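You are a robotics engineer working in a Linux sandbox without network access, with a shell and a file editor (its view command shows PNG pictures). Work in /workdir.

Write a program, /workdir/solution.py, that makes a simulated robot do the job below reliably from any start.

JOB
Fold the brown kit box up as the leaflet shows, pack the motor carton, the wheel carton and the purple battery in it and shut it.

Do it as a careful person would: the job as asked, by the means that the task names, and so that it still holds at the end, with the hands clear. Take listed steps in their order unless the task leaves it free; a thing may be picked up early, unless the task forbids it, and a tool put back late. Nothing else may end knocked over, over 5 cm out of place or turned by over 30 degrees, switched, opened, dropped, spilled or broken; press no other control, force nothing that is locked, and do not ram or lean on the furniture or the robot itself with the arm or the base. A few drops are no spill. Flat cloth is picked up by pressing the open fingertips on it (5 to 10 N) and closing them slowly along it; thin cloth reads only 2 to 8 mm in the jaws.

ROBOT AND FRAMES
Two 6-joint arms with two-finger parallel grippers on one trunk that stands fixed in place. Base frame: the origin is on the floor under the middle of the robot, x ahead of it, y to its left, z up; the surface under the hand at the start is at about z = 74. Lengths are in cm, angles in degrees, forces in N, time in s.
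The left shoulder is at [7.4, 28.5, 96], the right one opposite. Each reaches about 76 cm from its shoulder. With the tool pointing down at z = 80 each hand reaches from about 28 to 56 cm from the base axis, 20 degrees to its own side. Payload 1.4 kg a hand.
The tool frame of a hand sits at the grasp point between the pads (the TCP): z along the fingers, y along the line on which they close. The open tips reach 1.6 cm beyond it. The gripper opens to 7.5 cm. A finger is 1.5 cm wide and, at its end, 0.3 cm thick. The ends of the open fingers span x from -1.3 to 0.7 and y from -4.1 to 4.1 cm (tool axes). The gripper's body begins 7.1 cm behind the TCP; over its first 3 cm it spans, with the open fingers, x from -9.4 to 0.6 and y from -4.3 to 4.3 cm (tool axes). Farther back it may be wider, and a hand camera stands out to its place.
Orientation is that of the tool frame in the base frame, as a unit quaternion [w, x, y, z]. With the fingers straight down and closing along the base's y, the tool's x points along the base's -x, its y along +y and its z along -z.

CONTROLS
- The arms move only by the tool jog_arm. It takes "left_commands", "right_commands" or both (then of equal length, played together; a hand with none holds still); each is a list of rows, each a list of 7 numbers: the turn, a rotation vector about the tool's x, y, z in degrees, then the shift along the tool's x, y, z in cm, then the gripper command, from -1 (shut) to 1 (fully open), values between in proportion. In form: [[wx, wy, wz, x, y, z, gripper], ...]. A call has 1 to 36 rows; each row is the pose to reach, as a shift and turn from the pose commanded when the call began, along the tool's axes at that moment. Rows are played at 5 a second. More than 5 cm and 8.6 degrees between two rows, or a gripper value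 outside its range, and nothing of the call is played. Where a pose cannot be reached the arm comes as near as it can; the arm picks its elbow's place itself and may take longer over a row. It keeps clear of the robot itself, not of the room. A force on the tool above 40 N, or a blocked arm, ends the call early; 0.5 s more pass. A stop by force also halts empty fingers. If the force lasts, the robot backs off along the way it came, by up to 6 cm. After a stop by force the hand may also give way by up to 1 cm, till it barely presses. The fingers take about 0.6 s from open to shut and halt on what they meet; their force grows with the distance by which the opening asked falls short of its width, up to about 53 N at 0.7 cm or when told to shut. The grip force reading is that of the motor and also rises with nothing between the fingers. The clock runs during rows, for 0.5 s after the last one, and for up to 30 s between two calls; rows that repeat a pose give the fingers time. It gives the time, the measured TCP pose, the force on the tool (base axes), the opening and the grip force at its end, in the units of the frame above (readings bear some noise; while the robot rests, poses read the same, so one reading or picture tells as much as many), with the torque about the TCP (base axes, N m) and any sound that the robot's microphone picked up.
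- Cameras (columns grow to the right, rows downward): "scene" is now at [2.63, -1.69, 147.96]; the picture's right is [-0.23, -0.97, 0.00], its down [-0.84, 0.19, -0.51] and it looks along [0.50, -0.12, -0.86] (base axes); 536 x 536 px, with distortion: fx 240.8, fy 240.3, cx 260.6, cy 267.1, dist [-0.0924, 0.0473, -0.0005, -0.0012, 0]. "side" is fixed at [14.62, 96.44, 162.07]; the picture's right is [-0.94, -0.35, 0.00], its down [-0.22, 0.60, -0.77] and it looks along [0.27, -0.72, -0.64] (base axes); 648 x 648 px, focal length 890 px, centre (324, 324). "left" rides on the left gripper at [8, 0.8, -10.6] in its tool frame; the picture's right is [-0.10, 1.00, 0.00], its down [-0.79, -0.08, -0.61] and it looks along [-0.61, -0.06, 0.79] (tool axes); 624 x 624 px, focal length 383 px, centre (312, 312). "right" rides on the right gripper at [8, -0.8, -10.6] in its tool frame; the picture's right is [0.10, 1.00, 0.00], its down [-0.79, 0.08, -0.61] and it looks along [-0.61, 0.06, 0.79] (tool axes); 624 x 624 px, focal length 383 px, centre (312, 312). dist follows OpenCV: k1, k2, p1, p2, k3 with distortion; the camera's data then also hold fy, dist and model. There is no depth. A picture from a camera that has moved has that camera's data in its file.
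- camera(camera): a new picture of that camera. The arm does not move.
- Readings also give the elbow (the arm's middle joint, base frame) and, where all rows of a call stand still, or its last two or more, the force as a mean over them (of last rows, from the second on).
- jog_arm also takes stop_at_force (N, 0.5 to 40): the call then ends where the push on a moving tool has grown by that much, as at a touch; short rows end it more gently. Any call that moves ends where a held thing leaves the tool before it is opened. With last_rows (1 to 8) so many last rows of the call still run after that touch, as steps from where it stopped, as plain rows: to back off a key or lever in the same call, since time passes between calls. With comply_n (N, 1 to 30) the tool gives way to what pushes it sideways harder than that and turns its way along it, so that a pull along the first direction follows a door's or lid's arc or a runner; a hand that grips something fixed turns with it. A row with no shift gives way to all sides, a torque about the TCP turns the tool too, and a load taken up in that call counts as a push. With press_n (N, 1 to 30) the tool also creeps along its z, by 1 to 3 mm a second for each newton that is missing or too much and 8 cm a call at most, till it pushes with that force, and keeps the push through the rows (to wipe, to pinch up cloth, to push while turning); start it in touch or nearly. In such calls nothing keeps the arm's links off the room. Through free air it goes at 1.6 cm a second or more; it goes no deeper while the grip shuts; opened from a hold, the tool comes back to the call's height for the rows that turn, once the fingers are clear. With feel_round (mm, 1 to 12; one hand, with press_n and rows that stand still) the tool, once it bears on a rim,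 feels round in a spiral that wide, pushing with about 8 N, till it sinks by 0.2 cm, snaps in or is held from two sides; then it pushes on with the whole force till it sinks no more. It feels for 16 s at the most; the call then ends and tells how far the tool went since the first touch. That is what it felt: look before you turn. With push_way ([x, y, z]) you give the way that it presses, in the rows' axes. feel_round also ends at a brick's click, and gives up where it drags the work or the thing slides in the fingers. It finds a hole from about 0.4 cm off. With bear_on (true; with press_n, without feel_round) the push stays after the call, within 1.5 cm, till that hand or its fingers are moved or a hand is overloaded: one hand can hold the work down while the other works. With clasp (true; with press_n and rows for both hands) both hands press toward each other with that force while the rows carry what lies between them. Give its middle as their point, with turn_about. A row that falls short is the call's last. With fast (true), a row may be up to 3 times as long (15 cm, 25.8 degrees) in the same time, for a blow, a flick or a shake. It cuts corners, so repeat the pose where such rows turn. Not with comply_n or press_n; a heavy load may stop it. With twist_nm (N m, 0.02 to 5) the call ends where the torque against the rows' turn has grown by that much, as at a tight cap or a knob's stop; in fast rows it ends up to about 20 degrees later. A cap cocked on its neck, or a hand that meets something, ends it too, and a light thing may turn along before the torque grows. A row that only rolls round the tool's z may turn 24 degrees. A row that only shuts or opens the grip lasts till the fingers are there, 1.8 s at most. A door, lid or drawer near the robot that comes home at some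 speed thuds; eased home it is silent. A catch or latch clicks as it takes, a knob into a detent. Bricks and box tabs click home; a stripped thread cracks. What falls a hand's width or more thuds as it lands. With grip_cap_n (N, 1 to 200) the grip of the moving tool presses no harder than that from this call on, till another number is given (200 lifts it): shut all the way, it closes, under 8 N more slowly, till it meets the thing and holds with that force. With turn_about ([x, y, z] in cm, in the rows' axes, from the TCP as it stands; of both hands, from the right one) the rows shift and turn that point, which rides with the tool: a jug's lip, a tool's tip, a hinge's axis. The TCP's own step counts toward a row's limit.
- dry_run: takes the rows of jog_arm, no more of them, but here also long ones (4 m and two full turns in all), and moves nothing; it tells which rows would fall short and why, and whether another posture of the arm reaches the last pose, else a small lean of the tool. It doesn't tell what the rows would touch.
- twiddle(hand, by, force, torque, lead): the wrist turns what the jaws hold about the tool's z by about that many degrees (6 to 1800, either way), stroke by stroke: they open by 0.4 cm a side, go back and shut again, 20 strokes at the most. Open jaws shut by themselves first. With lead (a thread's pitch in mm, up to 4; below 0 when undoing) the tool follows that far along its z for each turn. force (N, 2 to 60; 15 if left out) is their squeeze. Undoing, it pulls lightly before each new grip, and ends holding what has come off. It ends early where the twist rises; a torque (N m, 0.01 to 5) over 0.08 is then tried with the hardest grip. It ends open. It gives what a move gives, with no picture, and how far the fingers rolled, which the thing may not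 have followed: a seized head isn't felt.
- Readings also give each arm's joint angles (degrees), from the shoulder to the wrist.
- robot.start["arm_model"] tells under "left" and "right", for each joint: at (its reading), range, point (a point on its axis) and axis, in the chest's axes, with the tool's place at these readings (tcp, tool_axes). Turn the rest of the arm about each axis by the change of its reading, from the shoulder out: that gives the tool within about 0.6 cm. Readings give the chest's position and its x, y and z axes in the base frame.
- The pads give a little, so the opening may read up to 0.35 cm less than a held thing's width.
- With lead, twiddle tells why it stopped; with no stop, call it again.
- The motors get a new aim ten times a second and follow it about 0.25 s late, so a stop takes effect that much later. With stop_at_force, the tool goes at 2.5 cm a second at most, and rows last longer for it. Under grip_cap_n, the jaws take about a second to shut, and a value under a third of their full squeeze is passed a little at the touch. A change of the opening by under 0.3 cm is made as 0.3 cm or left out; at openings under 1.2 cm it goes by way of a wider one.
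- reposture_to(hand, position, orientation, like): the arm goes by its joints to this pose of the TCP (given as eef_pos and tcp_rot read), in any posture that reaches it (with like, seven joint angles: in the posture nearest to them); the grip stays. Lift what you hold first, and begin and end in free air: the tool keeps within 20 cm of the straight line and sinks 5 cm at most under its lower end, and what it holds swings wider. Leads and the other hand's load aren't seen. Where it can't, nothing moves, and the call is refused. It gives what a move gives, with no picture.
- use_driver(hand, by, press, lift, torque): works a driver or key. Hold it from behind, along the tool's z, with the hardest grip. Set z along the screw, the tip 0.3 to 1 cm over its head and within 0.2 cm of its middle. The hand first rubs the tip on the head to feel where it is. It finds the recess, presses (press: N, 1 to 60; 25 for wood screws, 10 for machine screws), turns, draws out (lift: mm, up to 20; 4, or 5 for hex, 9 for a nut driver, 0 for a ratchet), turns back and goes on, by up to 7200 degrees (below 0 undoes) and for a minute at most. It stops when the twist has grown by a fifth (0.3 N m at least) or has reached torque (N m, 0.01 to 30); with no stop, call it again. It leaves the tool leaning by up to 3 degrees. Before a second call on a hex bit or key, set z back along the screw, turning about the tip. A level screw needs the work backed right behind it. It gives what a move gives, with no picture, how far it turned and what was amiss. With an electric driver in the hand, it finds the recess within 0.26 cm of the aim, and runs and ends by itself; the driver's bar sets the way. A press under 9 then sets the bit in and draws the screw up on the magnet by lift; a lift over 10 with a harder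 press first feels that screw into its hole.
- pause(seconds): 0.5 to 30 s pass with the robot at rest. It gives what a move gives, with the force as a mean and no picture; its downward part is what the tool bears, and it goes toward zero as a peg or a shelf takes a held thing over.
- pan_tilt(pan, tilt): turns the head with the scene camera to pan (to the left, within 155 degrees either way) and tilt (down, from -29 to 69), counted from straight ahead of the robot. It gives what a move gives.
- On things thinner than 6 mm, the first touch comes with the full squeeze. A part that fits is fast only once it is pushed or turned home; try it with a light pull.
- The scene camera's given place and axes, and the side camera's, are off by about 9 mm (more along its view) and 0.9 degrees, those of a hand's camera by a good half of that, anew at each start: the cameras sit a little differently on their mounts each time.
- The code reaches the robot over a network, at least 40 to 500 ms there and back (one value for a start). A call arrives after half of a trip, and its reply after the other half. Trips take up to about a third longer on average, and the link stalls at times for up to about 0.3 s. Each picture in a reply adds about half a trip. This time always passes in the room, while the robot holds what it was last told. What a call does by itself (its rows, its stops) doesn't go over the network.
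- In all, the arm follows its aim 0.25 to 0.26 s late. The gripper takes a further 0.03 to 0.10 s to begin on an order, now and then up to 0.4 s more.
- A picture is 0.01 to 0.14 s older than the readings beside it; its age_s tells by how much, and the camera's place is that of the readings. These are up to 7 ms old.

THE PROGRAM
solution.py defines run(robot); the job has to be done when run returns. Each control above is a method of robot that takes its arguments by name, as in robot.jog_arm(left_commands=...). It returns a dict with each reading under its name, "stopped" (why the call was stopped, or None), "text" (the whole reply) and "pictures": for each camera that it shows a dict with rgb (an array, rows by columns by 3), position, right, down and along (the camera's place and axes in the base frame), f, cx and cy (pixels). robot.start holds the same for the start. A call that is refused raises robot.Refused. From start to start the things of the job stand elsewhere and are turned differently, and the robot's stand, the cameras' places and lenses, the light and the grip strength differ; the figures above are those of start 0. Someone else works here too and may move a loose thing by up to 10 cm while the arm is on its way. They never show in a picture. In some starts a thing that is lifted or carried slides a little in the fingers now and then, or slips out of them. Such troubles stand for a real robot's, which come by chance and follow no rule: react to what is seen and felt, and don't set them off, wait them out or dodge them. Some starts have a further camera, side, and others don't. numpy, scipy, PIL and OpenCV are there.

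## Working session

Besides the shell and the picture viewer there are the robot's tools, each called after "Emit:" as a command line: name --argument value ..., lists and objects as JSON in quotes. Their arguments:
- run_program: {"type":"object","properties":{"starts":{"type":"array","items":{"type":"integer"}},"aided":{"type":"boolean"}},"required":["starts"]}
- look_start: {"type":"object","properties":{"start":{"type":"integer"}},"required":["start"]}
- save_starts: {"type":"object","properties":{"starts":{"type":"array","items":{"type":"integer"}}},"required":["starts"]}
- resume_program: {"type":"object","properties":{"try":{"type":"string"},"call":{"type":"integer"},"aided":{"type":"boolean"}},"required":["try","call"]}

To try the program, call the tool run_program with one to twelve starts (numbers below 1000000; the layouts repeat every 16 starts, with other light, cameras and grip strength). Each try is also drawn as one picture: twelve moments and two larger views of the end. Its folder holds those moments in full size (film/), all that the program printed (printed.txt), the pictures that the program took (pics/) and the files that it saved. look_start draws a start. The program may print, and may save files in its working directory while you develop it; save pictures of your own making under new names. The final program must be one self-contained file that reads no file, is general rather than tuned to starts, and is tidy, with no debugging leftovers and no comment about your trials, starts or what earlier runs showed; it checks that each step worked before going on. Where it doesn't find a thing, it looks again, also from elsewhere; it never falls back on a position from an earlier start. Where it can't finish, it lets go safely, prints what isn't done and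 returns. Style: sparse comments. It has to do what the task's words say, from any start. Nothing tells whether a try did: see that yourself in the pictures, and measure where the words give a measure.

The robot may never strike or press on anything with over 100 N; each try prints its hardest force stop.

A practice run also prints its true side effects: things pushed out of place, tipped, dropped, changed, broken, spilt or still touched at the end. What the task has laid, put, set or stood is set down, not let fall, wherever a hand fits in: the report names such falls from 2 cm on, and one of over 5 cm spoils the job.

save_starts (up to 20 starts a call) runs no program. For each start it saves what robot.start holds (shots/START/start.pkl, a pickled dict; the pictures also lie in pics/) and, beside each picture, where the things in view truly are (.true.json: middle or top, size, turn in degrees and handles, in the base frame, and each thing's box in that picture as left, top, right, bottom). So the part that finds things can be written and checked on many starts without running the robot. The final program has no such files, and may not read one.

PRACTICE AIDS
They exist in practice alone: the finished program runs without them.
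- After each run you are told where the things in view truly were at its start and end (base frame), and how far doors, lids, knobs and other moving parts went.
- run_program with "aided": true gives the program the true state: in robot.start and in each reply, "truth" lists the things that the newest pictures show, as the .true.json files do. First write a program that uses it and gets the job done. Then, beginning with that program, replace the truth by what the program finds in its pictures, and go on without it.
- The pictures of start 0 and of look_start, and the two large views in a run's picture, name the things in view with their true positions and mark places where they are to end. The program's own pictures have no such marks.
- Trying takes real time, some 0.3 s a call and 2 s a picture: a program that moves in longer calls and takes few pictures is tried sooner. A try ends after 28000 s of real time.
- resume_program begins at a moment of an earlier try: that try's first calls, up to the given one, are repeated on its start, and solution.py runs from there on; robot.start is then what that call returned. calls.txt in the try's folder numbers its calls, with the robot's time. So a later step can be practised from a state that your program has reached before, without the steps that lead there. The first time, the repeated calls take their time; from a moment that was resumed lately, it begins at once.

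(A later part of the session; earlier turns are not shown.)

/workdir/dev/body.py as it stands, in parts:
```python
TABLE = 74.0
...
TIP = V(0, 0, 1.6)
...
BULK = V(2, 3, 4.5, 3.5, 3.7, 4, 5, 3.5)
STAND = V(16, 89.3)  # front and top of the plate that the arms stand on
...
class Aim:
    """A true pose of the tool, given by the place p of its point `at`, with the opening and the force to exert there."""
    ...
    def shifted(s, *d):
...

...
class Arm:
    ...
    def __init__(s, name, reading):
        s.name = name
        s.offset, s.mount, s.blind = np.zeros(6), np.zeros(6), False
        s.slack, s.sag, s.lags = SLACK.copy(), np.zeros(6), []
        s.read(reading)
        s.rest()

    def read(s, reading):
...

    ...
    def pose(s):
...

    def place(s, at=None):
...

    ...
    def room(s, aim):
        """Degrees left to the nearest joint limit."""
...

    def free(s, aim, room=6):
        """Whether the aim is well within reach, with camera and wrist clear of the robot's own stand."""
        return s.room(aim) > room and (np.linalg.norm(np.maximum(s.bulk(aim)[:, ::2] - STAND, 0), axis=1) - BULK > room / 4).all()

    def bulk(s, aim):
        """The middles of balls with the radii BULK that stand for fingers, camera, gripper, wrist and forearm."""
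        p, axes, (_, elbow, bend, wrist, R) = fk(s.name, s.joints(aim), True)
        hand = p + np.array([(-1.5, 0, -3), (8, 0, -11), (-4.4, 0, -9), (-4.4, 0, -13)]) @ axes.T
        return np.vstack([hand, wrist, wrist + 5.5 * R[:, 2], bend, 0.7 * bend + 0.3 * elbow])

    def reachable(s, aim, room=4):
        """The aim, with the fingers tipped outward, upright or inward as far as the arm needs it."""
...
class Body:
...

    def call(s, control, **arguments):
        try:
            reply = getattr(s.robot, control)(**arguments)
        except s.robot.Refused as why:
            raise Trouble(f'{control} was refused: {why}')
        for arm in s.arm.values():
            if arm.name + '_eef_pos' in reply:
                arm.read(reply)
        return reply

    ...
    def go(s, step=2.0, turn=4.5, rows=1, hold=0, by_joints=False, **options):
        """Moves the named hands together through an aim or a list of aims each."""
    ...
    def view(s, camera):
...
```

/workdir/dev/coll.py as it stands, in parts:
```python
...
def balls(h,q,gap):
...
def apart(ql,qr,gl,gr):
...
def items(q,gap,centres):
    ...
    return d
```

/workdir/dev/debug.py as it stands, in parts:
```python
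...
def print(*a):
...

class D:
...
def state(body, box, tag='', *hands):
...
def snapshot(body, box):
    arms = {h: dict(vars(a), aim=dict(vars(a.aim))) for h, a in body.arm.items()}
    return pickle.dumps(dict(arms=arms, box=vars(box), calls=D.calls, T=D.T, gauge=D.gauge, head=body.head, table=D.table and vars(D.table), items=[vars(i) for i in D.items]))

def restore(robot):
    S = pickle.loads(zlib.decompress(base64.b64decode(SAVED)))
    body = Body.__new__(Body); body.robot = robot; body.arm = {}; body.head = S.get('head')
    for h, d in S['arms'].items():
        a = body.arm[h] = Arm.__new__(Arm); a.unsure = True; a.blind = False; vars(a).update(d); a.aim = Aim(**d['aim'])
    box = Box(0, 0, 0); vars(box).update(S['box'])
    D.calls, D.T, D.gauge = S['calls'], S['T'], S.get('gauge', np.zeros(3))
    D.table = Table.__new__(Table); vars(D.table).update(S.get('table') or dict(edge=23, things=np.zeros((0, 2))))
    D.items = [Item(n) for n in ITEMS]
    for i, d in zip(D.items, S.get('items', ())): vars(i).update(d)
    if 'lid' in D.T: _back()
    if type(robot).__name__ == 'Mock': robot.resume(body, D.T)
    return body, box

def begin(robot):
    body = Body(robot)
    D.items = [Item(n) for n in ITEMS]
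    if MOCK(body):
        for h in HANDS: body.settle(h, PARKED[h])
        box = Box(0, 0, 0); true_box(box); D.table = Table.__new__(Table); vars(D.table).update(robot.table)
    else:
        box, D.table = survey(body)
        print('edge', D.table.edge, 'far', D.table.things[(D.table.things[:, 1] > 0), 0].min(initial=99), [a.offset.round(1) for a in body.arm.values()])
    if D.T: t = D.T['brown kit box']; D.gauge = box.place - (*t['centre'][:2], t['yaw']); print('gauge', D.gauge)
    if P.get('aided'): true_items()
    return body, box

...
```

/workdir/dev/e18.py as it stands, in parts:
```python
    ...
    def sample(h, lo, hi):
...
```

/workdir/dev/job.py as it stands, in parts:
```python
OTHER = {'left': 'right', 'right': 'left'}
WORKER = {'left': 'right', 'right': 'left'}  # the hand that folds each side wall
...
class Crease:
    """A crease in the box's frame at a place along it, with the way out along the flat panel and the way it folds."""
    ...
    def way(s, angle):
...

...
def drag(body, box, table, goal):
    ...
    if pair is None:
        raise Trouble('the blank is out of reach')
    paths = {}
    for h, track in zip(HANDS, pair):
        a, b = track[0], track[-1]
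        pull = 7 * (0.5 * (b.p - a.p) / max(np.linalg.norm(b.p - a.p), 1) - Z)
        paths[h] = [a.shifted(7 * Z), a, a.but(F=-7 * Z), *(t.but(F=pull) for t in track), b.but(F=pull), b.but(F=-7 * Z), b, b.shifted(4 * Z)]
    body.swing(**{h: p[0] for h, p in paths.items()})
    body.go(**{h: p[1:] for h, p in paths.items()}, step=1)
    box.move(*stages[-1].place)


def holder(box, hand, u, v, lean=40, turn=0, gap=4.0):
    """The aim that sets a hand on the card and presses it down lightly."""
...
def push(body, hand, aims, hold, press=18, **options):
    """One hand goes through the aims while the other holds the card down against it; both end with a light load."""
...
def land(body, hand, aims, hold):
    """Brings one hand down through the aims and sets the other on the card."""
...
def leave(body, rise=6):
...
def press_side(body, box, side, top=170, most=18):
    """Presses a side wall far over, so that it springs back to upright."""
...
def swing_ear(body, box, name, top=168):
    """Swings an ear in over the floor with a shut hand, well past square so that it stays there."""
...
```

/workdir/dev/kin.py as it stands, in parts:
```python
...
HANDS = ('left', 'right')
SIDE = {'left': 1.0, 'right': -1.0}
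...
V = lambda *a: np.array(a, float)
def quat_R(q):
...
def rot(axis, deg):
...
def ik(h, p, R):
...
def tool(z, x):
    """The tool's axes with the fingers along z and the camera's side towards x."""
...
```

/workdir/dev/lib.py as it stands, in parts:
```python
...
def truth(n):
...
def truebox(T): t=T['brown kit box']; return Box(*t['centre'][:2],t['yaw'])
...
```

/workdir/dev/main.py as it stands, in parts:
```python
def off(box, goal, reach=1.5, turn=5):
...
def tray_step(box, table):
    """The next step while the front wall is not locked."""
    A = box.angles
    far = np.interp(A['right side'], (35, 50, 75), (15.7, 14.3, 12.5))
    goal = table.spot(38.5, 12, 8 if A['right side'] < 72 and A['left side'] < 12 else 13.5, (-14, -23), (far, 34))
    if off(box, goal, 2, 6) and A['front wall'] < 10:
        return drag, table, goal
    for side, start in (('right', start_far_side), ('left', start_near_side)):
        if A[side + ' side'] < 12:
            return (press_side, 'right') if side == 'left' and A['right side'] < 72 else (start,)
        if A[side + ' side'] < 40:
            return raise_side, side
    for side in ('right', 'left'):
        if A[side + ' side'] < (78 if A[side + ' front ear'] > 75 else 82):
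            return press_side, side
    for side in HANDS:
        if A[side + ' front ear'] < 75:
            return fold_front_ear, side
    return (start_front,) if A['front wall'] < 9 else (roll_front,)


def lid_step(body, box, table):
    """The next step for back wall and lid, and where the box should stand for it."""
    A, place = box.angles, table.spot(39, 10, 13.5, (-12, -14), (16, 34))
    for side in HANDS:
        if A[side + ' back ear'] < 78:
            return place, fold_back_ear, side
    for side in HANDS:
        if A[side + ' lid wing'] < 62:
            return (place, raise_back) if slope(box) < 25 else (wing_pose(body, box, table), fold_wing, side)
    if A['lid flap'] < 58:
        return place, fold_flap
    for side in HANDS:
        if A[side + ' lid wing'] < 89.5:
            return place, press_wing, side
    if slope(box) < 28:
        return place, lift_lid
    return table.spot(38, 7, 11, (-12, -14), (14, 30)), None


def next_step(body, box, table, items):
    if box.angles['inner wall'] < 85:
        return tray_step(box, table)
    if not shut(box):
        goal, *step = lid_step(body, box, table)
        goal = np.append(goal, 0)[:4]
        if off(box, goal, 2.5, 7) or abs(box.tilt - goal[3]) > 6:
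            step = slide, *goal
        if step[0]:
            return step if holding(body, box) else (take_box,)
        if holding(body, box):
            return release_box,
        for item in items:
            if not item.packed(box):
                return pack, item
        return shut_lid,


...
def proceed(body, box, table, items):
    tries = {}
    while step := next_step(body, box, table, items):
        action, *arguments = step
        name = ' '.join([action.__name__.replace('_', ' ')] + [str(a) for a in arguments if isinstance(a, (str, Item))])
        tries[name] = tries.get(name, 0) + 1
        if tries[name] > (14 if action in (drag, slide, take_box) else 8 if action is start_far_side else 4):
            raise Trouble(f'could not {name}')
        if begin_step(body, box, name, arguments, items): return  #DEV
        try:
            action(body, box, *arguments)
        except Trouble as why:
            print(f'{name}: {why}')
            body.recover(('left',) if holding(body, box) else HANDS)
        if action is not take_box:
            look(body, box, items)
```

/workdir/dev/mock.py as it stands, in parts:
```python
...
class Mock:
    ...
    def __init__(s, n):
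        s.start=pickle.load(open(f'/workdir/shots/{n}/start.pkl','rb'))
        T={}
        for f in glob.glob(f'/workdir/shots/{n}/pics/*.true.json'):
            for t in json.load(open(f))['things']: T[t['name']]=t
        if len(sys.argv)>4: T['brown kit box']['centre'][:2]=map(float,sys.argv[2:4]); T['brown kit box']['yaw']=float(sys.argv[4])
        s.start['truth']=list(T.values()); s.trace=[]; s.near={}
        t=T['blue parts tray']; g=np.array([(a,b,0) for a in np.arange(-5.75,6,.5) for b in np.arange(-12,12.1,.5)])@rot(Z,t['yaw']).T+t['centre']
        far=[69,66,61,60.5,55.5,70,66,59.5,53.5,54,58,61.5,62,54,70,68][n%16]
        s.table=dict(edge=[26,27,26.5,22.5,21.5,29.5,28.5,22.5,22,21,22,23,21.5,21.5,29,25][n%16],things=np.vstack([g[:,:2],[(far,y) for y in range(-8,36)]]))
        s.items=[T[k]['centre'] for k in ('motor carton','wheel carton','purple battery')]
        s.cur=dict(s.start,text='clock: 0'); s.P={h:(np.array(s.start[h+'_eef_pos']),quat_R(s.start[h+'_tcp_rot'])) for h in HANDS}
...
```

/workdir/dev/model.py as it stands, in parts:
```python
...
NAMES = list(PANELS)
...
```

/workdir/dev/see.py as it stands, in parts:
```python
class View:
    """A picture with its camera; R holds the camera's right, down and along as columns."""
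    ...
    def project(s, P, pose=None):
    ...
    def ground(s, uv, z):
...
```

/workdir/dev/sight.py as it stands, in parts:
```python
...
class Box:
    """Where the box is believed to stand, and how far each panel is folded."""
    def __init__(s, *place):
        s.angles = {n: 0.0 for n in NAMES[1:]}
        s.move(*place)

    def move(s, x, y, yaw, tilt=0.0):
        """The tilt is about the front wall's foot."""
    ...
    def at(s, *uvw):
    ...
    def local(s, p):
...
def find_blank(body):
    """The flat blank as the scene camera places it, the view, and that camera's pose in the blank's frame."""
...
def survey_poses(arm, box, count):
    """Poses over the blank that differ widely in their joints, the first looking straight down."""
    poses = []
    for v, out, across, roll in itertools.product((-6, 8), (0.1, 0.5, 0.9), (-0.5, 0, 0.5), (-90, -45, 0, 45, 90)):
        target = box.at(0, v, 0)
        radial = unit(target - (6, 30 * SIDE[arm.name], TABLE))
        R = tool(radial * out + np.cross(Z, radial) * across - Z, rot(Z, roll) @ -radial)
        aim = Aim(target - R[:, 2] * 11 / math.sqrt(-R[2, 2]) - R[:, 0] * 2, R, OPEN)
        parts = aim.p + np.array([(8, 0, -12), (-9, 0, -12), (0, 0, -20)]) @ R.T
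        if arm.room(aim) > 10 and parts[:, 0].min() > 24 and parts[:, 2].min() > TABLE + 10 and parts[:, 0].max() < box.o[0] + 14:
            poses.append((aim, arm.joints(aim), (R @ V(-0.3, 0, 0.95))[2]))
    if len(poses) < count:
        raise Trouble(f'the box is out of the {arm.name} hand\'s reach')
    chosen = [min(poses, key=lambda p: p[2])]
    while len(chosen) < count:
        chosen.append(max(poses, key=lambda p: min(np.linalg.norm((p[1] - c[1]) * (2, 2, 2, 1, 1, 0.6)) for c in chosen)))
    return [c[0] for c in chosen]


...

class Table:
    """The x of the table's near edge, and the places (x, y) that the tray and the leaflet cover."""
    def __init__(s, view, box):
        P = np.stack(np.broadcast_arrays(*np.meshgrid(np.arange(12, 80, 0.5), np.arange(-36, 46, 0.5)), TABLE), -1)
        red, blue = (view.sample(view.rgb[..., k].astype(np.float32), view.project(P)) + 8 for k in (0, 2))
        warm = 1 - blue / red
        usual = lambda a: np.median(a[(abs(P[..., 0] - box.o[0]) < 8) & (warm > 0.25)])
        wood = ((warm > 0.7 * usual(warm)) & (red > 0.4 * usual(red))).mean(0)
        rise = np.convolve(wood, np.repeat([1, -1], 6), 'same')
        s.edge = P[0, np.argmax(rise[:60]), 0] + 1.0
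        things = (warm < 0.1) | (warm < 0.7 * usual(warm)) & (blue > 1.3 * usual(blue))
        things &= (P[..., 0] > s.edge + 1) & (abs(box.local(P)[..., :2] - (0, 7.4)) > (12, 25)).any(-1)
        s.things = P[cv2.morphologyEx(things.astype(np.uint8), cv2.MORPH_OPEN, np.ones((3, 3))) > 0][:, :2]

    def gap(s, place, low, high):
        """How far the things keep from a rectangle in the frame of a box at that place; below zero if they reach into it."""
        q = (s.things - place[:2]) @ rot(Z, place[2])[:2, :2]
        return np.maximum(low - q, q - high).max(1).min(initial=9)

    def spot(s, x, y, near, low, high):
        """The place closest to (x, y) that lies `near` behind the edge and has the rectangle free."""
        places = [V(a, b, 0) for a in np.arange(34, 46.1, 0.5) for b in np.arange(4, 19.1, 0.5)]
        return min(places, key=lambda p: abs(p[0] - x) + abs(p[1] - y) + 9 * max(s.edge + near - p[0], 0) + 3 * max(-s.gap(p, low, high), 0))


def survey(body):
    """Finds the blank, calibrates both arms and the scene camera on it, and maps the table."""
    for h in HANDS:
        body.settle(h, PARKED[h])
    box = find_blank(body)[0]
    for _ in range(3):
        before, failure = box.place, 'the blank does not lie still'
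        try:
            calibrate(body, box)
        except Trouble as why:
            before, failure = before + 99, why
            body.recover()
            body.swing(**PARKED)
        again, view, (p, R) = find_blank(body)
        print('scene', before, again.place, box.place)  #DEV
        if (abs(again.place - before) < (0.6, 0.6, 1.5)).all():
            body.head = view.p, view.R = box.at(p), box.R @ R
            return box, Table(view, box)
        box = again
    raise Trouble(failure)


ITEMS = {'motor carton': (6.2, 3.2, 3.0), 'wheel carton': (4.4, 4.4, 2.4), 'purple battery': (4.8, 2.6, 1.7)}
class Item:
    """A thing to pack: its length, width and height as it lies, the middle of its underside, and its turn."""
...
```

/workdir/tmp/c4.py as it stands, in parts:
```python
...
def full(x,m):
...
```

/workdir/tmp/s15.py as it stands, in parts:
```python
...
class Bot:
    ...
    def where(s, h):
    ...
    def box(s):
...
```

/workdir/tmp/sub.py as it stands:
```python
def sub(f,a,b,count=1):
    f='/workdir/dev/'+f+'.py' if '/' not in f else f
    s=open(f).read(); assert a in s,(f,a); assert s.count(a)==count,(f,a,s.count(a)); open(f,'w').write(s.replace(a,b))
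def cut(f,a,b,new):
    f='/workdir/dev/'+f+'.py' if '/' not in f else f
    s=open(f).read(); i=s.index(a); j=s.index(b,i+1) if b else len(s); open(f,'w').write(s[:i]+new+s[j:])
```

```bash
cd /workdir; cat > o.sh <<'E'
#!/bin/bash
# o.sh run [from-call] [to-call]: compact log
for d in runs/$1*; do echo "=== $d"; grep -v '^left [0-9]\|^right [0-9]\|^scene' $d/out.txt | awk -v a=${2:-0} -v b=${3:-99999} '/^## /{n=$2} n>=a&&n<=b||/^FAILED/' | sed 's/ 0\.[12] y/ y/; s/ t0 |/ |/; s/: box/:/; s/-0\.0/0/g; s/\b0\.0/0/g; s/, approached as far as the arm can//; s/; the commanded pose.*//' | cut -c1-${W:-190}; tail -3 $d/printed.txt | cut -c1-200; done
E
chmod +x o.sh; ./o.sh 106_start11
```

```text
=== runs/106_start11
edge 21.0 far 58.5 [array([-0.4, -0.5,  1.1,  0.6, -2. , -0.3]), array([-0.6,  0.7,  0.1,  2.6,  0.9,  2.1])]
gauge [-0.91 -0.21 -0.46]
## 30 drag [38.5 12.   0. ]
[40 96s] look: 0.5 -1.5 y3 | 
     seen [ 0.1 -0.1 -0.4] 264/1.1 275/1.6 252/1.1 273/1.5 211/1.4
## 40 start far side
[42 102s] landed: -0.1 0.1 y0 |  | l 13.9,11.2,0 e -0.4,0,0 F 1,-0,-3 g 5.0/0
[43 107s] ear: -0.1 0.1 y0 | RBE 14 | l 12.8,10.1,3.5 e -0.5,-0.1,-0.5 F 0,-0,-1 g 5.0/0
[44 109s] again: -0.1 0.1 y0 | RBE 14 | l 14.0,11.0,0 e -0.3,-0.2,0 F 1,-0,-3 g 5.0/0
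[45 115s] start: -0.1 0.1 y0 | RS 19 RBE 36 | l 12.5,10.2,4.7 e -0.3,-0.2,0.4 F 1,0,-2 g 5.0/0
[55 124s] look: -0.1 0.1 y-1 | RS 19 RBE 36
     seen [ 0.1 -0.   0.5] 249/1.2 262/1.5 243/1.1 276/1.5 218/1.4
## 55 raise side right
[58 137s] sweep: -0.1 0.1 y0 | RS 86 RBE 36 | l 9.9,2.5,4.1 e 1.2,0,0.5 F -1,-0,-1 g 2.4/1
[68 147s] look: -0.1 0.1 y-1 | RS 41 RBE 36
     seen [0.2 0.  0.7] 251/1.1 262/1.5 240/1.1 276/1.5 217/1.4
## 68 press side right
[71 160s] over: -0.2 0.1 y0 | RS 94 RBE 36 | l 9.9,1.8,3.4 e 3.5,-0.2,1.5 F -4,-0,-0 g 0/36
[81 170s] look: -2.0 0.2 y1 | RS 53 RBE 36
     seen [0.1 0.  0.4] 242/1.1 252/1.5 240/1.1 271/1.6 220/1.4
## 81 press side right
[84 182s] over: -0.1 0 y1 | RS 94 RBE 36 | l 10.0,2.0,3.3 e 3.7,0,1.4 F -4,-1,-0 g 0/39
[94 192s] look: -1.8 0.1 y1 | RS 55 RBE 36
     seen [0.1 0.1 0.6] 244/1.1 252/1.5 240/1.0 270/1.5 216/1.3
## 94 drag [38.5 12.   0. ]
[104 212s] look: -0.2 0 y2 | RS 55 RBE 36
     seen [ 0.2 -0.1 -0.3] 253/1.2 275/1.4 243/1.1 273/1.5 216/1.3
## 104 press side right
[107 225s] over: -0.2 0.1 y0 | RS 94 RBE 35 | l 10.0,1.9,3.3 e 3.7,-0.1,1.4 F -4,-1,0 g 0/40
[117 234s] look: -1.8 0.2 y1 | RS 56 RBE 35
     seen [0.1 0.1 0.2] 236/1.1 258/1.5 239/1.1 269/1.5 220/1.3
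## 117 press side right
[120 248s] over: -0.1 0 y-0 | RS 94 RBE 34 | l 10.0,1.9,3.3 e 3.6,-0.1,1.5 F -4,-1,-1 g 0/41
[130 257s] look: -1.6 0.1 y1 | RS 58 RBE 34
     seen [ 0.2  0.  -0. ] 247/1.1 252/1.5 241/0.9 269/1.4 216/1.3
## 130 drag [38.5 12.   0. ]
[140 277s] look: -0.3 0.2 y-0 | RS 57 RBE 34
     seen [ 0.2 -0.   0.6] 247/1.1 279/1.5 243/1.0 271/1.4 212/1.4
FAILED could not press side right ['exp:1790', 'proceed:1609']
[140 277s] at failure: -0.2 0 y-1 | RS 57 RBE 34 | l -6.8,19.1,20.3 e 0,0.2,0.3 F 0,-1,1 g 7.4/0 | r -6.9,-15.0,19.8 e 0,0.1,-0.2 F 0,-0,-0 g 7.5/0
```

```bash
cd /workdir; grep -n "def press_side" -A22 tmp/job_v1.py | cut -c1-200; ./o.sh 106_start8 | grep -v seen | sed -n 3,40p | cut -c1-150
```

```text
165:def press_side(body, box, side, top=170, most=18):
166-    """Presses a side wall far over, so that it springs back to upright."""
167-    hand = WORKER[side]
168-    s = SIDE[hand]
169-    c = Crease(box, side + ' side', 2 * s, 4.8)
170-    R = tool(V(0.14 if s > 0 else 0.3, -s * 0.3, -1), s * Y)
171-
172-    def aim(a, force=0.0):
173-        return box.aim(c.at(a, 3.2) - 0.5 * c.way(a + 90), R, 0, c.way(180 - max(90 - a, -75)) * force, TIP)
174-    hold = holder(box, OTHER[hand], -4 * s, -6 * s, 38, 0)
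175-    first = box.angles[side + ' side']
176-    beside = aim(first).shifted(1.5 * box.R @ c.n)
177-    land(body, hand, [beside.shifted(2 * Z), beside], hold)
178-    over = [aim(a, np.interp(a, (70, 90, 130, 170), (1, 2, 8, most))) for a in np.r_[np.arange(first, top, 10), top, top, top, top]]
179-    push(body, hand, over + [aim(top - 10)], hold, step=0.7)
180-    body.go(**{hand: [aim(a) for a in (130, 110, 90)]})
181-    leave(body)
182-
183-
184-def swing_ear(body, box, name, top=168):
185-    """Swings an ear in over the floor with a shut hand, well past square so that it stays there."""
186-    hand = 'right' if 'front' in name else 'left'
187-    first = box.angles[name]
gauge [-1.98 01  0.18]
## 30 drag [34. 15.  0.]
[40 100s] look: 0.3 -0.7 y0 | 
## 40 start far side
   !! 42 the left forearm leant on something, up to 4 N
[42 106s] landed: -0.4 -0.1 y-1 |  | l 14.6,11.3,0.5 e 0.3,0.1,0.5 F -0,-0,-3 g 5.0/0
[43 111s] ear: -0.4 -0.1 y-1 | RBE 14 | l 12.6,10.3,3.2 e -0.6,0.1,-0.7 F 0,-0,1 g 5.0/0
[44 113s] again: -0.4 -0.1 y-1 | RBE 14 | l 14.2,11.3,0.1 e -0.1,0.1,0.1 F 0,-0,-2 g 5.0/0
   !! 45 the left forearm leant on something, up to 6 N
[45 119s] start: -0.4 -0.1 y-1 | RS 24 RBE 24 | l 12.4,10.4,4.6 e -0.4,0.1,0.3 F 0,-0,-0 g 5.0/0
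[56 130s] look: -0.4 0 y-1 | RS 24 RBE 24
## 56 raise side right
[59 143s] sweep: -0.5 0 y-1 | RS 86 RBE 24 | l 9.5,2.6,3.9 e 0.8,0.1,0.3 F -1,-0,1 g 2.4/1
[69 153s] look: -0.6 0.1 y-1 | RS 49 RBE 24
## 69 press side right
[72 167s] over: -0.5 -0.1 0.3 y0 t1 | BW -5 RS 108 RBE 21 | l 8.8,2.0,2.6 e 2.5,0,0.8 F -3,-0,1 g 0/43
[82 177s] look: -1.2 0.1 y0 | RS 63 RBE 21
## 82 drag [36. 15.  0.]
[92 197s] look: -0.3 0.2 y-1 | RS 63 RBE 21
## 92 press side right
[95 210s] over: -0.5 -0.1 0.3 y-0 t1 | BW -4 RS 108 RBE 18 | l 8.9,2.1,2.4 e 2.5,0.1,0.5 F -3,-0,2 g 0/41
[105 220s] look: -1.2 0.1 y1 | RS 66 RBE 18
## 105 press side right
[108 233s] over: -0.5 -0.1 0.3 y0 t1 | BW -4 RS 109 RBE 16 | l 8.8,2.1,2.5 e 2.4,0.1,0.7 F -3,-1,0 g 0/45
[118 243s] look: -1.0 0 y0 | RS 67 RBE 18
## 118 press side right
[121 256s] over: -0.4 -0.1 0.3 y-0 t1 | BW -4 RS 108 RBE 16 | l 8.8,2.0,2.5 e 2.5,0,0.6 F -3,-0,1 g 0/44
[131 265s] look: -0.8 0 y-0 | RS 68 RBE 18
## 131 drag [36.5 15.   0. ]
[141 285s] look: -0.6 0.1 y-2 | RS 68 RBE 19
FAILED could not press side right ['exp:1790', 'proceed:1609']
[141 285s] at failure: -0.4 -0.1 y-1 | RS 68 RBE 19 | l -7.4,18.6,20.3 e -0.3,-0.1,0.3 F 1,1,-3 g 7.5/0 | r -6.5,-15.3,20.2 e 0,0,0.2 F 0,-0,-1 g 7.5/
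```

```bash
cd /workdir; ls runs/106_start8/film shots/8/pics; python3 - <<'E'
import cv2,glob,numpy as np
F=sorted(glob.glob('/workdir/runs/106_start8/film/*'))
ims=[cv2.imread(f) for f in F[4:6]]; print([i.shape for i in ims])
cv2.imwrite('/workdir/tmp/a.png',np.hstack(ims))
E
```

```text
runs/106_start8/film:
00_0s.png
01_26s.png
02_62s.png
03_79s.png
04_92s.png
05_113s.png
06_131s.png
07_167s.png
08_189s.png
09_220s.png
10_266s.png
11_286s.png

shots/8/pics:
000_left.json
000_left.png
000_left.true.json
000_right.json
000_right.png
000_right.true.json
000_scene.json
000_scene.png
000_scene.true.json
000_side.json
000_side.png
000_side.true.json
[(400, 640, 3), (400, 640, 3)]
```

View /workdir/tmp/a.png

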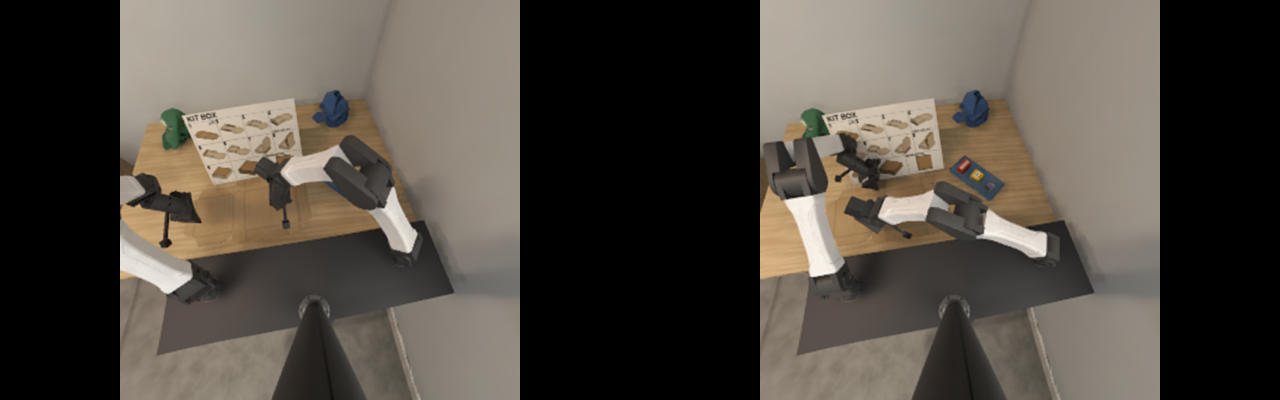

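```bash
cd /workdir; python3 - <<'E'
import cv2,numpy as np
a=cv2.imread('/workdir/runs/106_start8/pics/000_side.png')
import glob
F=sorted(glob.glob('/workdir/runs/106_start8/pics/*scene.png')); print(F[:3])
b=cv2.imread(F[1]); b=cv2.resize(b[100:316,60:276],(648,648),interpolation=cv2.INTER_CUBIC)
cv2.imwrite('/workdir/tmp/a.png',np.hstack([a,b]))
E
```

```text
['/workdir/runs/106_start8/pics/000_scene.png', '/workdir/runs/106_start8/pics/003_scene.png', '/workdir/runs/106_start8/pics/039_scene.png']
```

View /workdir/tmp/a.png

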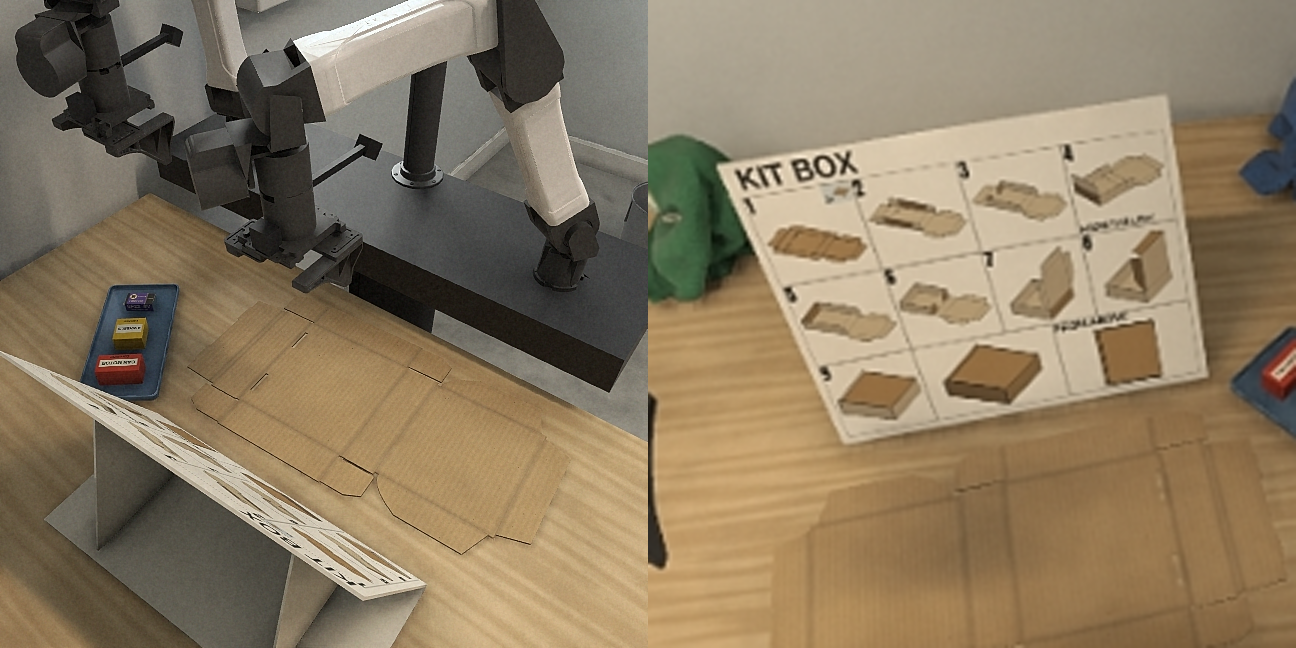

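```bash
cd /workdir; cat > tmp/t4.py <<'E'
exec(open('/workdir/dev/lib.py').read()); import coll
L,PP,K=pickle.load(open('runs/106_start8/log.pkl','rb'))
pic=PP[0]['pic']; v=View(pic); v.p,v.R=PP[K[0]['pics'][-1]]['pose']
px=np.array([(83.3,154),(233.3,132),(125.3,247.7),(246.7,225.7)])
u=cv2.undistortPoints(px[:,None],v.K,np.array(pic['dist'],float),P=v.K)[:,0]
b=v.ground(u[2:],TABLE+0.3); print(b, np.linalg.norm(b[0]-b[1]))
for z in range(95,106,2): t=v.ground(u[:2],z); print(z,t.round(1).tolist(),np.linalg.norm(t[0]-t[1]).round(1))
for c,_,r in L:
    if c in (42,43,44,45):
        Q={h:ik(h,V(*r[h+'_eef_pos']),quat_R(r[h+'_tcp_rot'])) for h in HANDS}
        B=coll.balls('left',Q['left'],5); print(c,'arms',coll.apart(Q['left'],Q['right'],5,4).round(1), (B[np.argsort(-B[:,0]-coll.RAD)[:3]]).round(1).tolist())
E
python3 tmp/t4.py
```

```text
Traceback (most recent call last):
  File "/workdir/tmp/t4.py", line 1, in <module>
    exec(open('/workdir/dev/lib.py').read()); import coll
                                              ^^^^^^^^^^^
ModuleNotFoundError: No module named 'coll'
```

```bash
cd /workdir; PYTHONPATH=dev python3 tmp/t4.py
```

```text
Traceback (most recent call last):
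  File "/workdir/tmp/t4.py", line 1, in <module>
    exec(open('/workdir/dev/lib.py').read()); import coll
    ~~~~^^^^^^^^^^^^^^^^^^^^^^^^^^^^^^^^^^^^
  File "<string>", line 2, in <module>
  File "<string>", line 5, in <module>
ModuleNotFoundError: No module named 'cv2'
```

```bash
cd /workdir; sed -i "1s/^/import sys; sys.path.insert(0,'\/workdir\/dev')\n/" dev/lib.py; python3 tmp/t4.py
```

```text
[[48.85 37.15 74.3 ]
 [50.72 -4.98 74.3 ]] 42.17664439989174
95 [[71.7, 42.4, 95.0], [73.3, -4.8, 95.0]] 47.2
97 [[68.9, 40.8, 97.0], [70.4, -4.7, 97.0]] 45.5
99 [[66.1, 39.1, 99.0], [67.6, -4.5, 99.0]] 43.7
101 [[63.3, 37.5, 101.0], [64.7, -4.4, 101.0]] 41.9
103 [[60.5, 35.8, 103.0], [61.9, -4.2, 103.0]] 40.1
105 [[57.7, 34.2, 105.0], [59.0, -4.1, 105.0]] 38.3
42 arms 10.2 [[55.1, 31.1, 92.9], [53.8, 31.1, 96.9], [50.1, 29.0, 100.6]]
43 arms 9.7 [[53.9, 30.0, 95.6], [52.7, 30.0, 99.6], [49.0, 28.0, 103.4]]
44 arms 10.2 [[55.0, 31.1, 92.4], [53.7, 31.1, 96.4], [50.0, 29.0, 100.2]]
45 arms 9.3 [[53.3, 30.2, 97.0], [52.1, 30.2, 100.9], [48.3, 28.2, 104.7]]
```

```bash
cd /workdir; grep -h -i -B1 -A1 "blocked" runs/*/out.txt | cut -c1-250 | head -30; grep -c "" runs/*/out.txt | wc -l
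```

```text
[36] down: box [41.2, 15.3, 74.1] 10 t0 |  | r at [-8.1 -0.5  1.1] err [-0.5  0.   0.8] F [  3.7   2.1 -21.1] gap 7.51
   !! 37.7 stopped in row 2 (right hand): the arm was blocked (hand on something outside); the commanded pose is now the measured one
FAILED stopped
--
[40 106s] a 30 f 19 g 6.1: box 0.2 -0.0 0.1 y0 t0 | RS 3 | l 7.1,1.0,0.1 e -0.0,-0.0,-0.2 F -1,0,-18 g 6.2/0
   !! 43 stopped in row 8 (left hand): the arm was blocked (hand on something outside); the commanded pose is now the measured one
FAILED stopped in row 8 (left hand): the arm was blocked (hand on something outside); the commanded pose is now the measured one ['exp:787', 'go:498', 'play:522']
[43 110s] at failure: box 0.3 -0.0 0.1 y0 t0 | RS 3 | l 10.0,0.7,2.1 e 0.0,0.0,0.0 F -1,0,1 g 5.9/0 | r -14.5,-51.5,24.1 e 0.0,0.0,0.1 F -0,-0,-1 g 7.5/0
--
[35 97s] a 12: box 0.0 0.0 0.1 y0 t0 | LS 11 RS 10 | l 7.8,-0.2,0.1 e -0.9,-0.2,-0.3 F -9,0,-7 g 6.1/3 | r -8.6,-0.2,0.3 e 0.1,-0.2,-0.1 F 10,-1,-8 g 6.2/2
   !! 36 stopped in row 2 (left hand): the arm was blocked (hand on something outside); the commanded pose is now the measured one
FAILED stopped in row 2 (left hand): the arm was blocked (hand on something outside); the commanded pose is now the measured one ['exp:811', '<lambda>:805', 'go:498']
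[36 98s] at failure: box 0.0 0.0 0.1 y0 t0 |  | l 10.4,-0.7,0.7 e 0.0,0.0,0.0 F -0,-0,0 g 6.1/0 | r -10.9,0.6,0.7 e 0.0,0.0,0.0 F -0,0,-0 g 6.1/0
--
[36 97s] a 12: box 0.4 0.1 0.1 y0 t0 | LS 10 RS 11 | l 8.1,-0.1,0.2 e -0.4,-0.1,-0.2 F -9,-0,-5 g 6.6/3 | r -7.9,-0.1,0.3 e 0.6,-0.1,-0.1 F 9,-0,-7 g 6.7/4
   !! 37 stopped in row 1 (left hand): the arm was blocked (hand on something outside); the commanded pose is now the measured one
FAILED stopped in row 1 (left hand): the arm was blocked (hand on something outside); the commanded pose is now the measured one ['exp:811', '<lambda>:805', 'go:498']
[37 98s] at failure: box 0.5 0.1 0.1 y0 t0 | LS 9 | l 10.7,-0.6,0.8 e 0.0,0.0,0.0 F -0,-0,0 g 6.3/0 | r -10.5,0.7,0.7 e 0.0,0.0,0.0 F -0,0,-0 g 6.3/4
--
[41 114s] fork 24: box 0.2 -0.0 0.1 y0 t0 | RS 27 | l 7.8,1.8,-0.7 e -0.1,-0.2,-1.0 F -5,-0,-18 g 4.4/24
   !! 42 stopped in row 4 (left hand): the arm was blocked (hand on something outside); the commanded pose is now the measured one
FAILED stopped in row 4 (left hand): the arm was blocked (hand on something outside); the commanded pose is now the measured one ['exp:903', 'fork:740', 'play:523']
[42 116s] at failure: box 0.1 -0.0 0.1 y0 t0 | RS 10 | l 10.7,1.6,1.2 e 0.0,0.0,0.0 F -0,-0,1 g 3.9/0 | r -15.0,-51.3,24.1 e -0.2,0.1,0.1 F -0,-0,-1 g 7.5/0
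--
[47 131s] sweep: box 0.0 0.0 0.1 y0 t0 |  | r -13.4,-1.6,0.3 e 0.5,-0.6,-0.0 F 10,4,-7 g 5.1/4
   !! 48 stopped in row 2 (right hand): the arm was blocked (hand on something outside); the commanded pose is now the measured one
FAILED stopped in row 2 (right hand): the arm was blocked (hand on something outside); the commanded pose is now the measured one ['exp:904', 'raise_side:778', 'go:498']
[48 132s] at failure: box -0.0 -0.1 0.1 y0 t0 | LS 3 | l 5.1,0.7,0.5 e 0.0,0.0,0.0 F -0,-0,-1 g 4.0/0 | r -11.5,-0.9,1.3 e 0.0,0.0,0.0 F -0,0,-0 g 5.0/1
--
[64 165s] lid flap: box -0.1 -0.3 0.2 y-1 t0 | FLAP 20 LS 19
108
```

```bash
cd /workdir; python3 - <<'E'
exec(open('/workdir/tmp/sub.py').read())
cut('body','    def free(s, aim, room=6):','    def bulk(','''    def free(s, aim, room=6):
        """Whether the aim is well within reach, with camera and wrist clear of the robot's own stand and of the leaflet."""
        if s.room(aim) <= room:
            return False
        balls = s.bulk(aim)
        gaps = np.linalg.norm(np.maximum(balls[:, ::2] - STAND, 0), axis=1)
        if s.table:
            gaps = np.minimum(gaps, s.table.before_leaflet(balls))
        return (gaps - BULK > room / 4).all()

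''')
sub('body',"s.offset, s.mount, s.blind = np.zeros(6), np.zeros(6), False","s.offset, s.mount, s.blind, s.table = np.zeros(6), np.zeros(6), False, None")
sub('debug',"a.blind = False; vars(a)","a.blind = False; a.table = None; vars(a)")
sub('debug',"arms = {h: dict(vars(a), aim=dict(vars(a.aim))) for","arms = {h: dict(vars(a), aim=dict(vars(a.aim)), table=None, blind=np.packbits(a.blind)) for")
sub('debug',"a.aim = Aim(**d['aim'])\n","a.aim = Aim(**d['aim'])\n        if getattr(a.blind, 'dtype', 0) == np.uint8: a.blind = np.unpackbits(a.blind).reshape(624, 624) > 0 if len(a.blind) > 1 else False\n")
sub('debug',"    D.items = [Item(n) for n in ITEMS]\n    for i, d","    if not hasattr(D.table, 'foot'): D.table.foot = np.full(len(Table.ys), D.table.things[D.table.things[:, 1] > 0, 0].min(initial=61))\n    for a in body.arm.values(): a.table = D.table\n    D.items = [Item(n) for n in ITEMS]\n    for i, d")
sub('debug',"vars(D.table).update(robot.table)\n","vars(D.table).update(robot.table)\n        for a in body.arm.values(): a.table = D.table\n")
sub('debug',"print('edge', D.table.edge, 'far', D.table.things[(D.table.things[:, 1] > 0), 0].min(initial=99),","print('edge', D.table.edge, 'foot', D.table.foot[::20],")
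sub('mock',"things=np.vstack(","foot=np.where(np.arange(-36,46,.5)>-9,far,999.),things=np.vstack(")
sub('mock',"far=[69,66,61,60.5,55.5,70,66,59.5,53.5,54,58,61.5,62,54,70,68][n%16]","far=[67,66,61,60.5,54,70,66,59.5,49,51,58,58.5,62,52,70,68][n%16]")
sub('mock',"edge=[26,27,26.5,22.5,21.5,29.5,28.5,22.5,22,21,","edge=[26,27,26.5,22.5,21.5,29.5,28.5,22.5,18,20,")
cut('sight','class Table:','def survey(','''class Table:
    """The x of the table's near edge and of the leaflet's foot, and the places (x, y) that the tray and the leaflet cover."""
    ys = np.arange(-36, 46, 0.5)

    def __init__(s, view, box):
        P = np.stack(np.broadcast_arrays(*np.meshgrid(np.arange(12, 80, 0.5), s.ys), TABLE), -1)
        red, blue = (view.sample(view.rgb[..., k].astype(np.float32), view.project(P)) + 8 for k in (0, 2))
        warm = 1 - blue / red
        usual = lambda a: np.median(a[(abs(P[..., 0] - box.o[0]) < 8) & (warm > 0.25)])
        wood = ((warm > 0.7 * usual(warm)) & (red > 0.4 * usual(red))).mean(0)
        rise = np.convolve(wood, np.repeat([1, -1], 6), 'same')
        s.edge = P[0, np.argmax(rise[:60]), 0] + 1.0
        beside = (P[..., 0] > s.edge + 1) & (abs(box.local(P)[..., :2] - (0, 7.4)) > (12, 25)).any(-1)
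        solid = lambda mask: cv2.morphologyEx((mask & beside).astype(np.uint8), cv2.MORPH_OPEN, np.ones((3, 3))) > 0
        white = solid((warm < 0.7 * usual(warm)) & (blue > 1.3 * usual(blue)) & (P[..., 0] > 44))
        s.things = P[solid(warm < 0.1) | white][:, :2]
        labels = cv2.connectedComponents(white.astype(np.uint8))[1]
        leaflet = labels == np.bincount(labels[white], minlength=2)[1:].argmax() + 1
        s.foot = cv2.erode(np.where(leaflet, P[..., 0], 200).min(1), np.ones((17, 1))).ravel()

    def before_leaflet(s, points):
        """How far the points keep from the leaflet, which leans back by about 28 degrees and is 27 cm high."""
        x, y, z = (points - TABLE * Z).T
        return np.maximum((np.interp(y, s.ys, s.foot) - x) * 0.88 + z * 0.47, z - 27)

    def gap(s, place, low, high):
        """How far the things keep from a rectangle in the frame of a box at that place; below zero if they reach into it."""
        q = (s.things - place[:2]) @ rot(Z, place[2])[:2, :2]
        return np.maximum(low - q, q - high).max(1).min(initial=9)

    def spot(s, box, x, y, near, low, high):
        """The place closest to (x, y) that lies `near` behind the edge and has the rectangle free; None if the box stands about as well."""
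        def cost(p):
            short = np.maximum([s.edge + near - p[0], -s.gap(p, low, high)], 0)
            return ((p[0] - x) / 3) ** 2 + ((p[1] - y) / 3.5) ** 2 + (((p[2] + 180) % 360 - 180) / 5) ** 2 + (short * (short + 1.5)).sum()
        best = min((V(a, b, 0) for a in np.arange(32, 46.1, 0.5) for b in np.arange(4, 19.1, 0.5)), key=cost)
        return best if cost(box.place) > cost(best) + 1.5 else None


''')
cut('sight','    box = find_blank(body)[0]','        before, failure = box.place','''    box, view, _ = find_blank(body)
    for _ in range(3):
        body.use(Table(view, box))
''')
sub('sight',"            return box, Table(view, box)\n","            return box, body.use(Table(view, box))\n")
sub('sight',"if arm.room(aim) > 10 and parts[:, 0].min() > 24 and parts[:, 2].min() > TABLE + 10 and parts[:, 0].max() < box.o[0] + 14:","if arm.free(aim, 12) and parts[:, 0].min() > 24 and parts[:, 2].min() > TABLE + 10:")
sub('body',"    def call(s, control",'''    def use(s, table):
        for arm in s.arm.values():
            arm.table = table
        return table

    def call(s, control''')
cut('job','def press_side(','def swing_ear(','''def press_side(body, box, side):
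    """Pushes a side wall over and presses it down, so that it springs back to upright."""
    hand = WORKER[side]
    s = SIDE[hand]
    c = Crease(box, side + ' side', 2 * s, 4.8)
    R = tool(V(0.0 if s > 0 else 0.3, -s * 0.35, -1), s * Y)

    def aim(a, force=0.0, slope=0.0):
        return box.aim(c.at(a, 3.7) - 0.3 * c.way(a + 90), R, 0, c.way(180 + slope) * force * (1 + 0.15 * box.repeats), TIP)
    hold = holder(box, OTHER[hand], -4 * s, -6 * s, 38, 0)
    first = box.angles[side + ' side']
    beside = aim(first).shifted(1.5 * box.R @ c.n)
    land(body, hand, [beside.shifted(2 * Z), beside], hold)
    over = [aim(a, np.interp(a, (first, 95, 125), (1, 8, 10)), np.interp(a, (60, 125), (0, 12))) for a in np.r_[np.arange(first, 125, 10), 125, 125, 125]]
    down = [aim(*row) for row in [(135, 12, 35), (150, 15, 48)] + [(165, 18, 55)] * 4 + [(155, 4, 55)]]
    push(body, hand, over + down, hold, step=0.7)
    state(body, box, 'over', hand)  #DEV
    body.go(**{hand: [aim(a) for a in (130, 110, 90, 72)]})
    leave(body)
    box.angles[side + ' side'] = 90


''')
sub('sight',"        s.angles = {n: 0.0 for n in NAMES[1:]}\n","        s.angles, s.repeats = {n: 0.0 for n in NAMES[1:]}, 0\n")
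sub('job',"    body.go(**{h: p[1:] for h, p in paths.items()}, step=1)\n    box.move(*stages[-1].place)\n","    body.go(**{h: p[1:-2] for h, p in paths.items()}, step=1)\n    box.move(*stages[-1].place)\n    state(body, box, 'dragged', *HANDS)  #DEV\n    body.go(**{h: p[-2:] for h, p in paths.items()}, step=1)\n")
sub('main',"(15.7, 14.3, 12.5))\n    goal = table.spot(38.5,","(17, 15.5, 13.5))\n    goal = table.spot(box, 38.5,")
sub('main',"if off(box, goal, 2, 6) and A","if goal is not None and A")
sub('main',"table.spot(39, 10,","table.spot(box, 39, 10,")
sub('main',"table.spot(38, 7,","table.spot(box, 38, 7,")
sub('main',"""        goal = np.append(goal, 0)[:4]
        if off(box, goal, 2.5, 7) or abs(box.tilt - goal[3]) > 6:""","""        goal = np.append(box.place if goal is None else goal, 0)[:4]
        if off(box, goal, 2.5, 7) or abs(box.tilt - goal[3]) > 6:""")
sub('main',"    tries = {}\n","    tries, last = {}, None\n")
sub('main',"        if begin_step","        if action not in (drag, slide, take_box):\n            box.repeats, last = (box.repeats + 1) * (name == last), name\n        if begin_step")
sub('main',"else 8 if action is start_far_side else 4)","else 8 if action in (start_far_side, press_side) else 4)")
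sub('debug',"box = Box(0, 0, 0); vars(box).update(S['box'])","box = Box(0, 0, 0); vars(box).update(S['box'])")
E
./mk.py e54; for n in 8 9 11 5 13; do echo "== $n"; timeout 120 python3 dev/mock.py $n 2>&1 | tail -8 | cut -c1-200;  grep '##' tmp/out.txt | cut -d' ' -f3- | tr '\n' ';' | cut -c1-330; echo; done
cat > tmp/t5.py <<'E'
exec(open('/workdir/dev/lib.py').read())
for r in ('106_start8','106_start0','106_start11'):
    L,PP,K=pickle.load(open(f'runs/{r}/log.pkl','rb')); v=View(PP[0]['pic']); v.p,v.R=PP[K[0]['pics'][-1]]['pose']
    b=truebox(truth(int(r.split('start')[1]))); b.move(*(b.place+K[0]['gauge'])); t=Table(v,b); print(t.edge,t.foot[::10])
E
python3 tmp/t5.py
```

```text
== 8
  near raise side left/raise_side:1128:left arms/sent/plate/table/joint/endlag/items [ 7.8  8.2  0.4  2.7 22.4 -6.4 22.6]
  near raise side left/raise_side:1132:left arms/sent/plate/table/joint/endlag/items [ 7.8  6.4  0.8  2.7 35.4 -2.3 21.2]
  near raise side left/raise_side:1133:left arms/sent/plate/table/joint/endlag/items [10.4  9.5  0.8  2.7 35.4 -2.  22.8]
  near press side left/press_side:1198:left arms/sent/plate/table/joint/endlag/items [ 8.6  8.8  0.6  2.7 20.4 -6.1 25.4]
  near press side left/press_side:1203:left arms/sent/plate/table/joint/endlag/items [ 7.5  7.2  1.   2.7 34.1 -1.6 23.3]
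  near fold back ear left/swing_ear:1222:left back ear arms/sent/plate/table/joint/endlag/items [14.6 15.1  0.5  5.7 14.  -1.2 17.7]
  near raise back/take_flap:1337: arms/sent/plate/table/joint/endlag/items [26.2 26.6  2.2  5.5  1.5 -1.6 11.9]
  near raise back/take_flap:1338: arms/sent/plate/table/joint/endlag/items [35.6 35.7  2.2  5.5  3.  -0.9 11.9]
drag [32.  14.5  0. ];start far side;raise side right;drag [34.5 14.   0. ];press side right;start near side;raise side left;press side right;press side left;fold front ear left;fold front ear right;start front;roll front;take box;slide 33.0 10.0 0.0 0.0;fold back ear left;fold back ear right;raise back;

== 9
  near drag/drag:1055: arms/sent/plate/table/joint/endlag/items [21.6 20.8  0.5 12.6 10.9 -1.7  8.9]
  near drag/drag:1056: arms/sent/plate/table/joint/endlag/items [21.  21.  -0.1  5.1 43.3 -8.2 12.6]
  near drag/drag:1059: arms/sent/plate/table/joint/endlag/items [21.  20.6  0.6  5.6 53.  -1.5 14.3]
  near start far side/start_far_side:1096: arms/sent/plate/table/joint/endlag/items [  6.1   5.8  -0.2   3.4  12.1 -13.6  21.3]
  near start far side/start_far_side:1099: arms/sent/plate/table/joint/endlag/items [  9.2   6.6   0.2   3.4  19.1 -13.6  26.5]
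  near start far side/start_far_side:1101: arms/sent/plate/table/joint/endlag/items [ 9.1 12.5  0.4  3.4 19.2 -2.1 26.5]
  near start far side/start_far_side:1104: arms/sent/plate/table/joint/endlag/items [  7.4   2.4   0.2   3.4  19.1 -13.6  26.5]
  near start far side/start_far_side:1106: arms/sent/plate/table/joint/endlag/items [ 9.6 12.7  0.4  3.4 20.5 -1.7 26.5]
drag [34. 19.  0.];start far side;start far side;start far side;start far side;start far side;start far side;start far side;start far side;

== 11
mock ok 722
drag [38.5 12.   0. ];start far side;raise side right;press side right;start near side;raise side left;press side right;press side left;fold front ear left;fold front ear right;start front;roll front;take box;fold back ear left;fold back ear right;raise back;slide 40.0 6.0 52.0 15.0;fold wing left;fold wing right;slide 39.0 10.0

== 5
mock ok 740
drag [38.5 12.   0. ];start far side;raise side right;press side right;drag [43. 12.  0.];start near side;raise side left;press side right;press side left;fold front ear left;fold front ear right;start front;roll front;take box;fold back ear left;fold back ear right;raise back;slide 40.0 6.0 52.0 15.0;fold wing left;fold wing ri

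== 13
  near start near side/start_near_side:1178: arms/sent/plate/table/joint/endlag/items [  4.    9.3  -0.7   5.8  39.6 -14.7  13.3]
  near start near side/start_near_side:1179: arms/sent/plate/table/joint/endlag/items [10.2 10.7 -0.5  5.8 42.4 -1.1 13.2]
  near raise side left/raise_side:1128:left arms/sent/plate/table/joint/endlag/items [ 7.5  7.9  0.5  2.7 24.1 -6.8 11.7]
  near press side left/press_side:1198:left arms/sent/plate/table/joint/endlag/items [ 8.3  8.7  0.8  2.7 22.1 -6.5 15.2]
  near press side left/press_side:1203:left arms/sent/plate/table/joint/endlag/items [ 7.5  7.4  0.8  2.7 38.3 -0.9 14.7]
  near press side left/press_side:1204:left arms/sent/plate/table/joint/endlag/items [10.9 10.7  0.8  2.7 38.3 -1.8 15.3]
  near raise back/take_flap:1337: arms/sent/plate/table/joint/endlag/items [26.1 26.4  4.3  5.5  1.5 -1.5 13.2]
  near raise back/take_flap:1338: arms/sent/plate/table/joint/endlag/items [35.6 35.6  4.3  5.5  3.1 -0.9 13.2]
drag [35. 12.  0.];start far side;raise side right;press side right;start near side;raise side left;press side right;press side left;fold front ear left;fold front ear right;start front;roll front;take box;fold back ear left;fold back ear right;raise back;

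18.0 [200.  200.  200.  200.  200.  200.   51.5  51.   51.   50.5  50.5  50.   50.   49.5  49.5  49.5  55. ]
26.0 [200.  200.  200.  200.  200.  200.  200.  200.   67.5  67.5  67.5  67.5  67.5  67.5  67.5  68.5 200. ]
21.0 [200.  200.  200.  200.  200.  200.  200.  200.   60.5  60.   59.5  59.5  59.   58.5  58.5  58.5  62.5]
```

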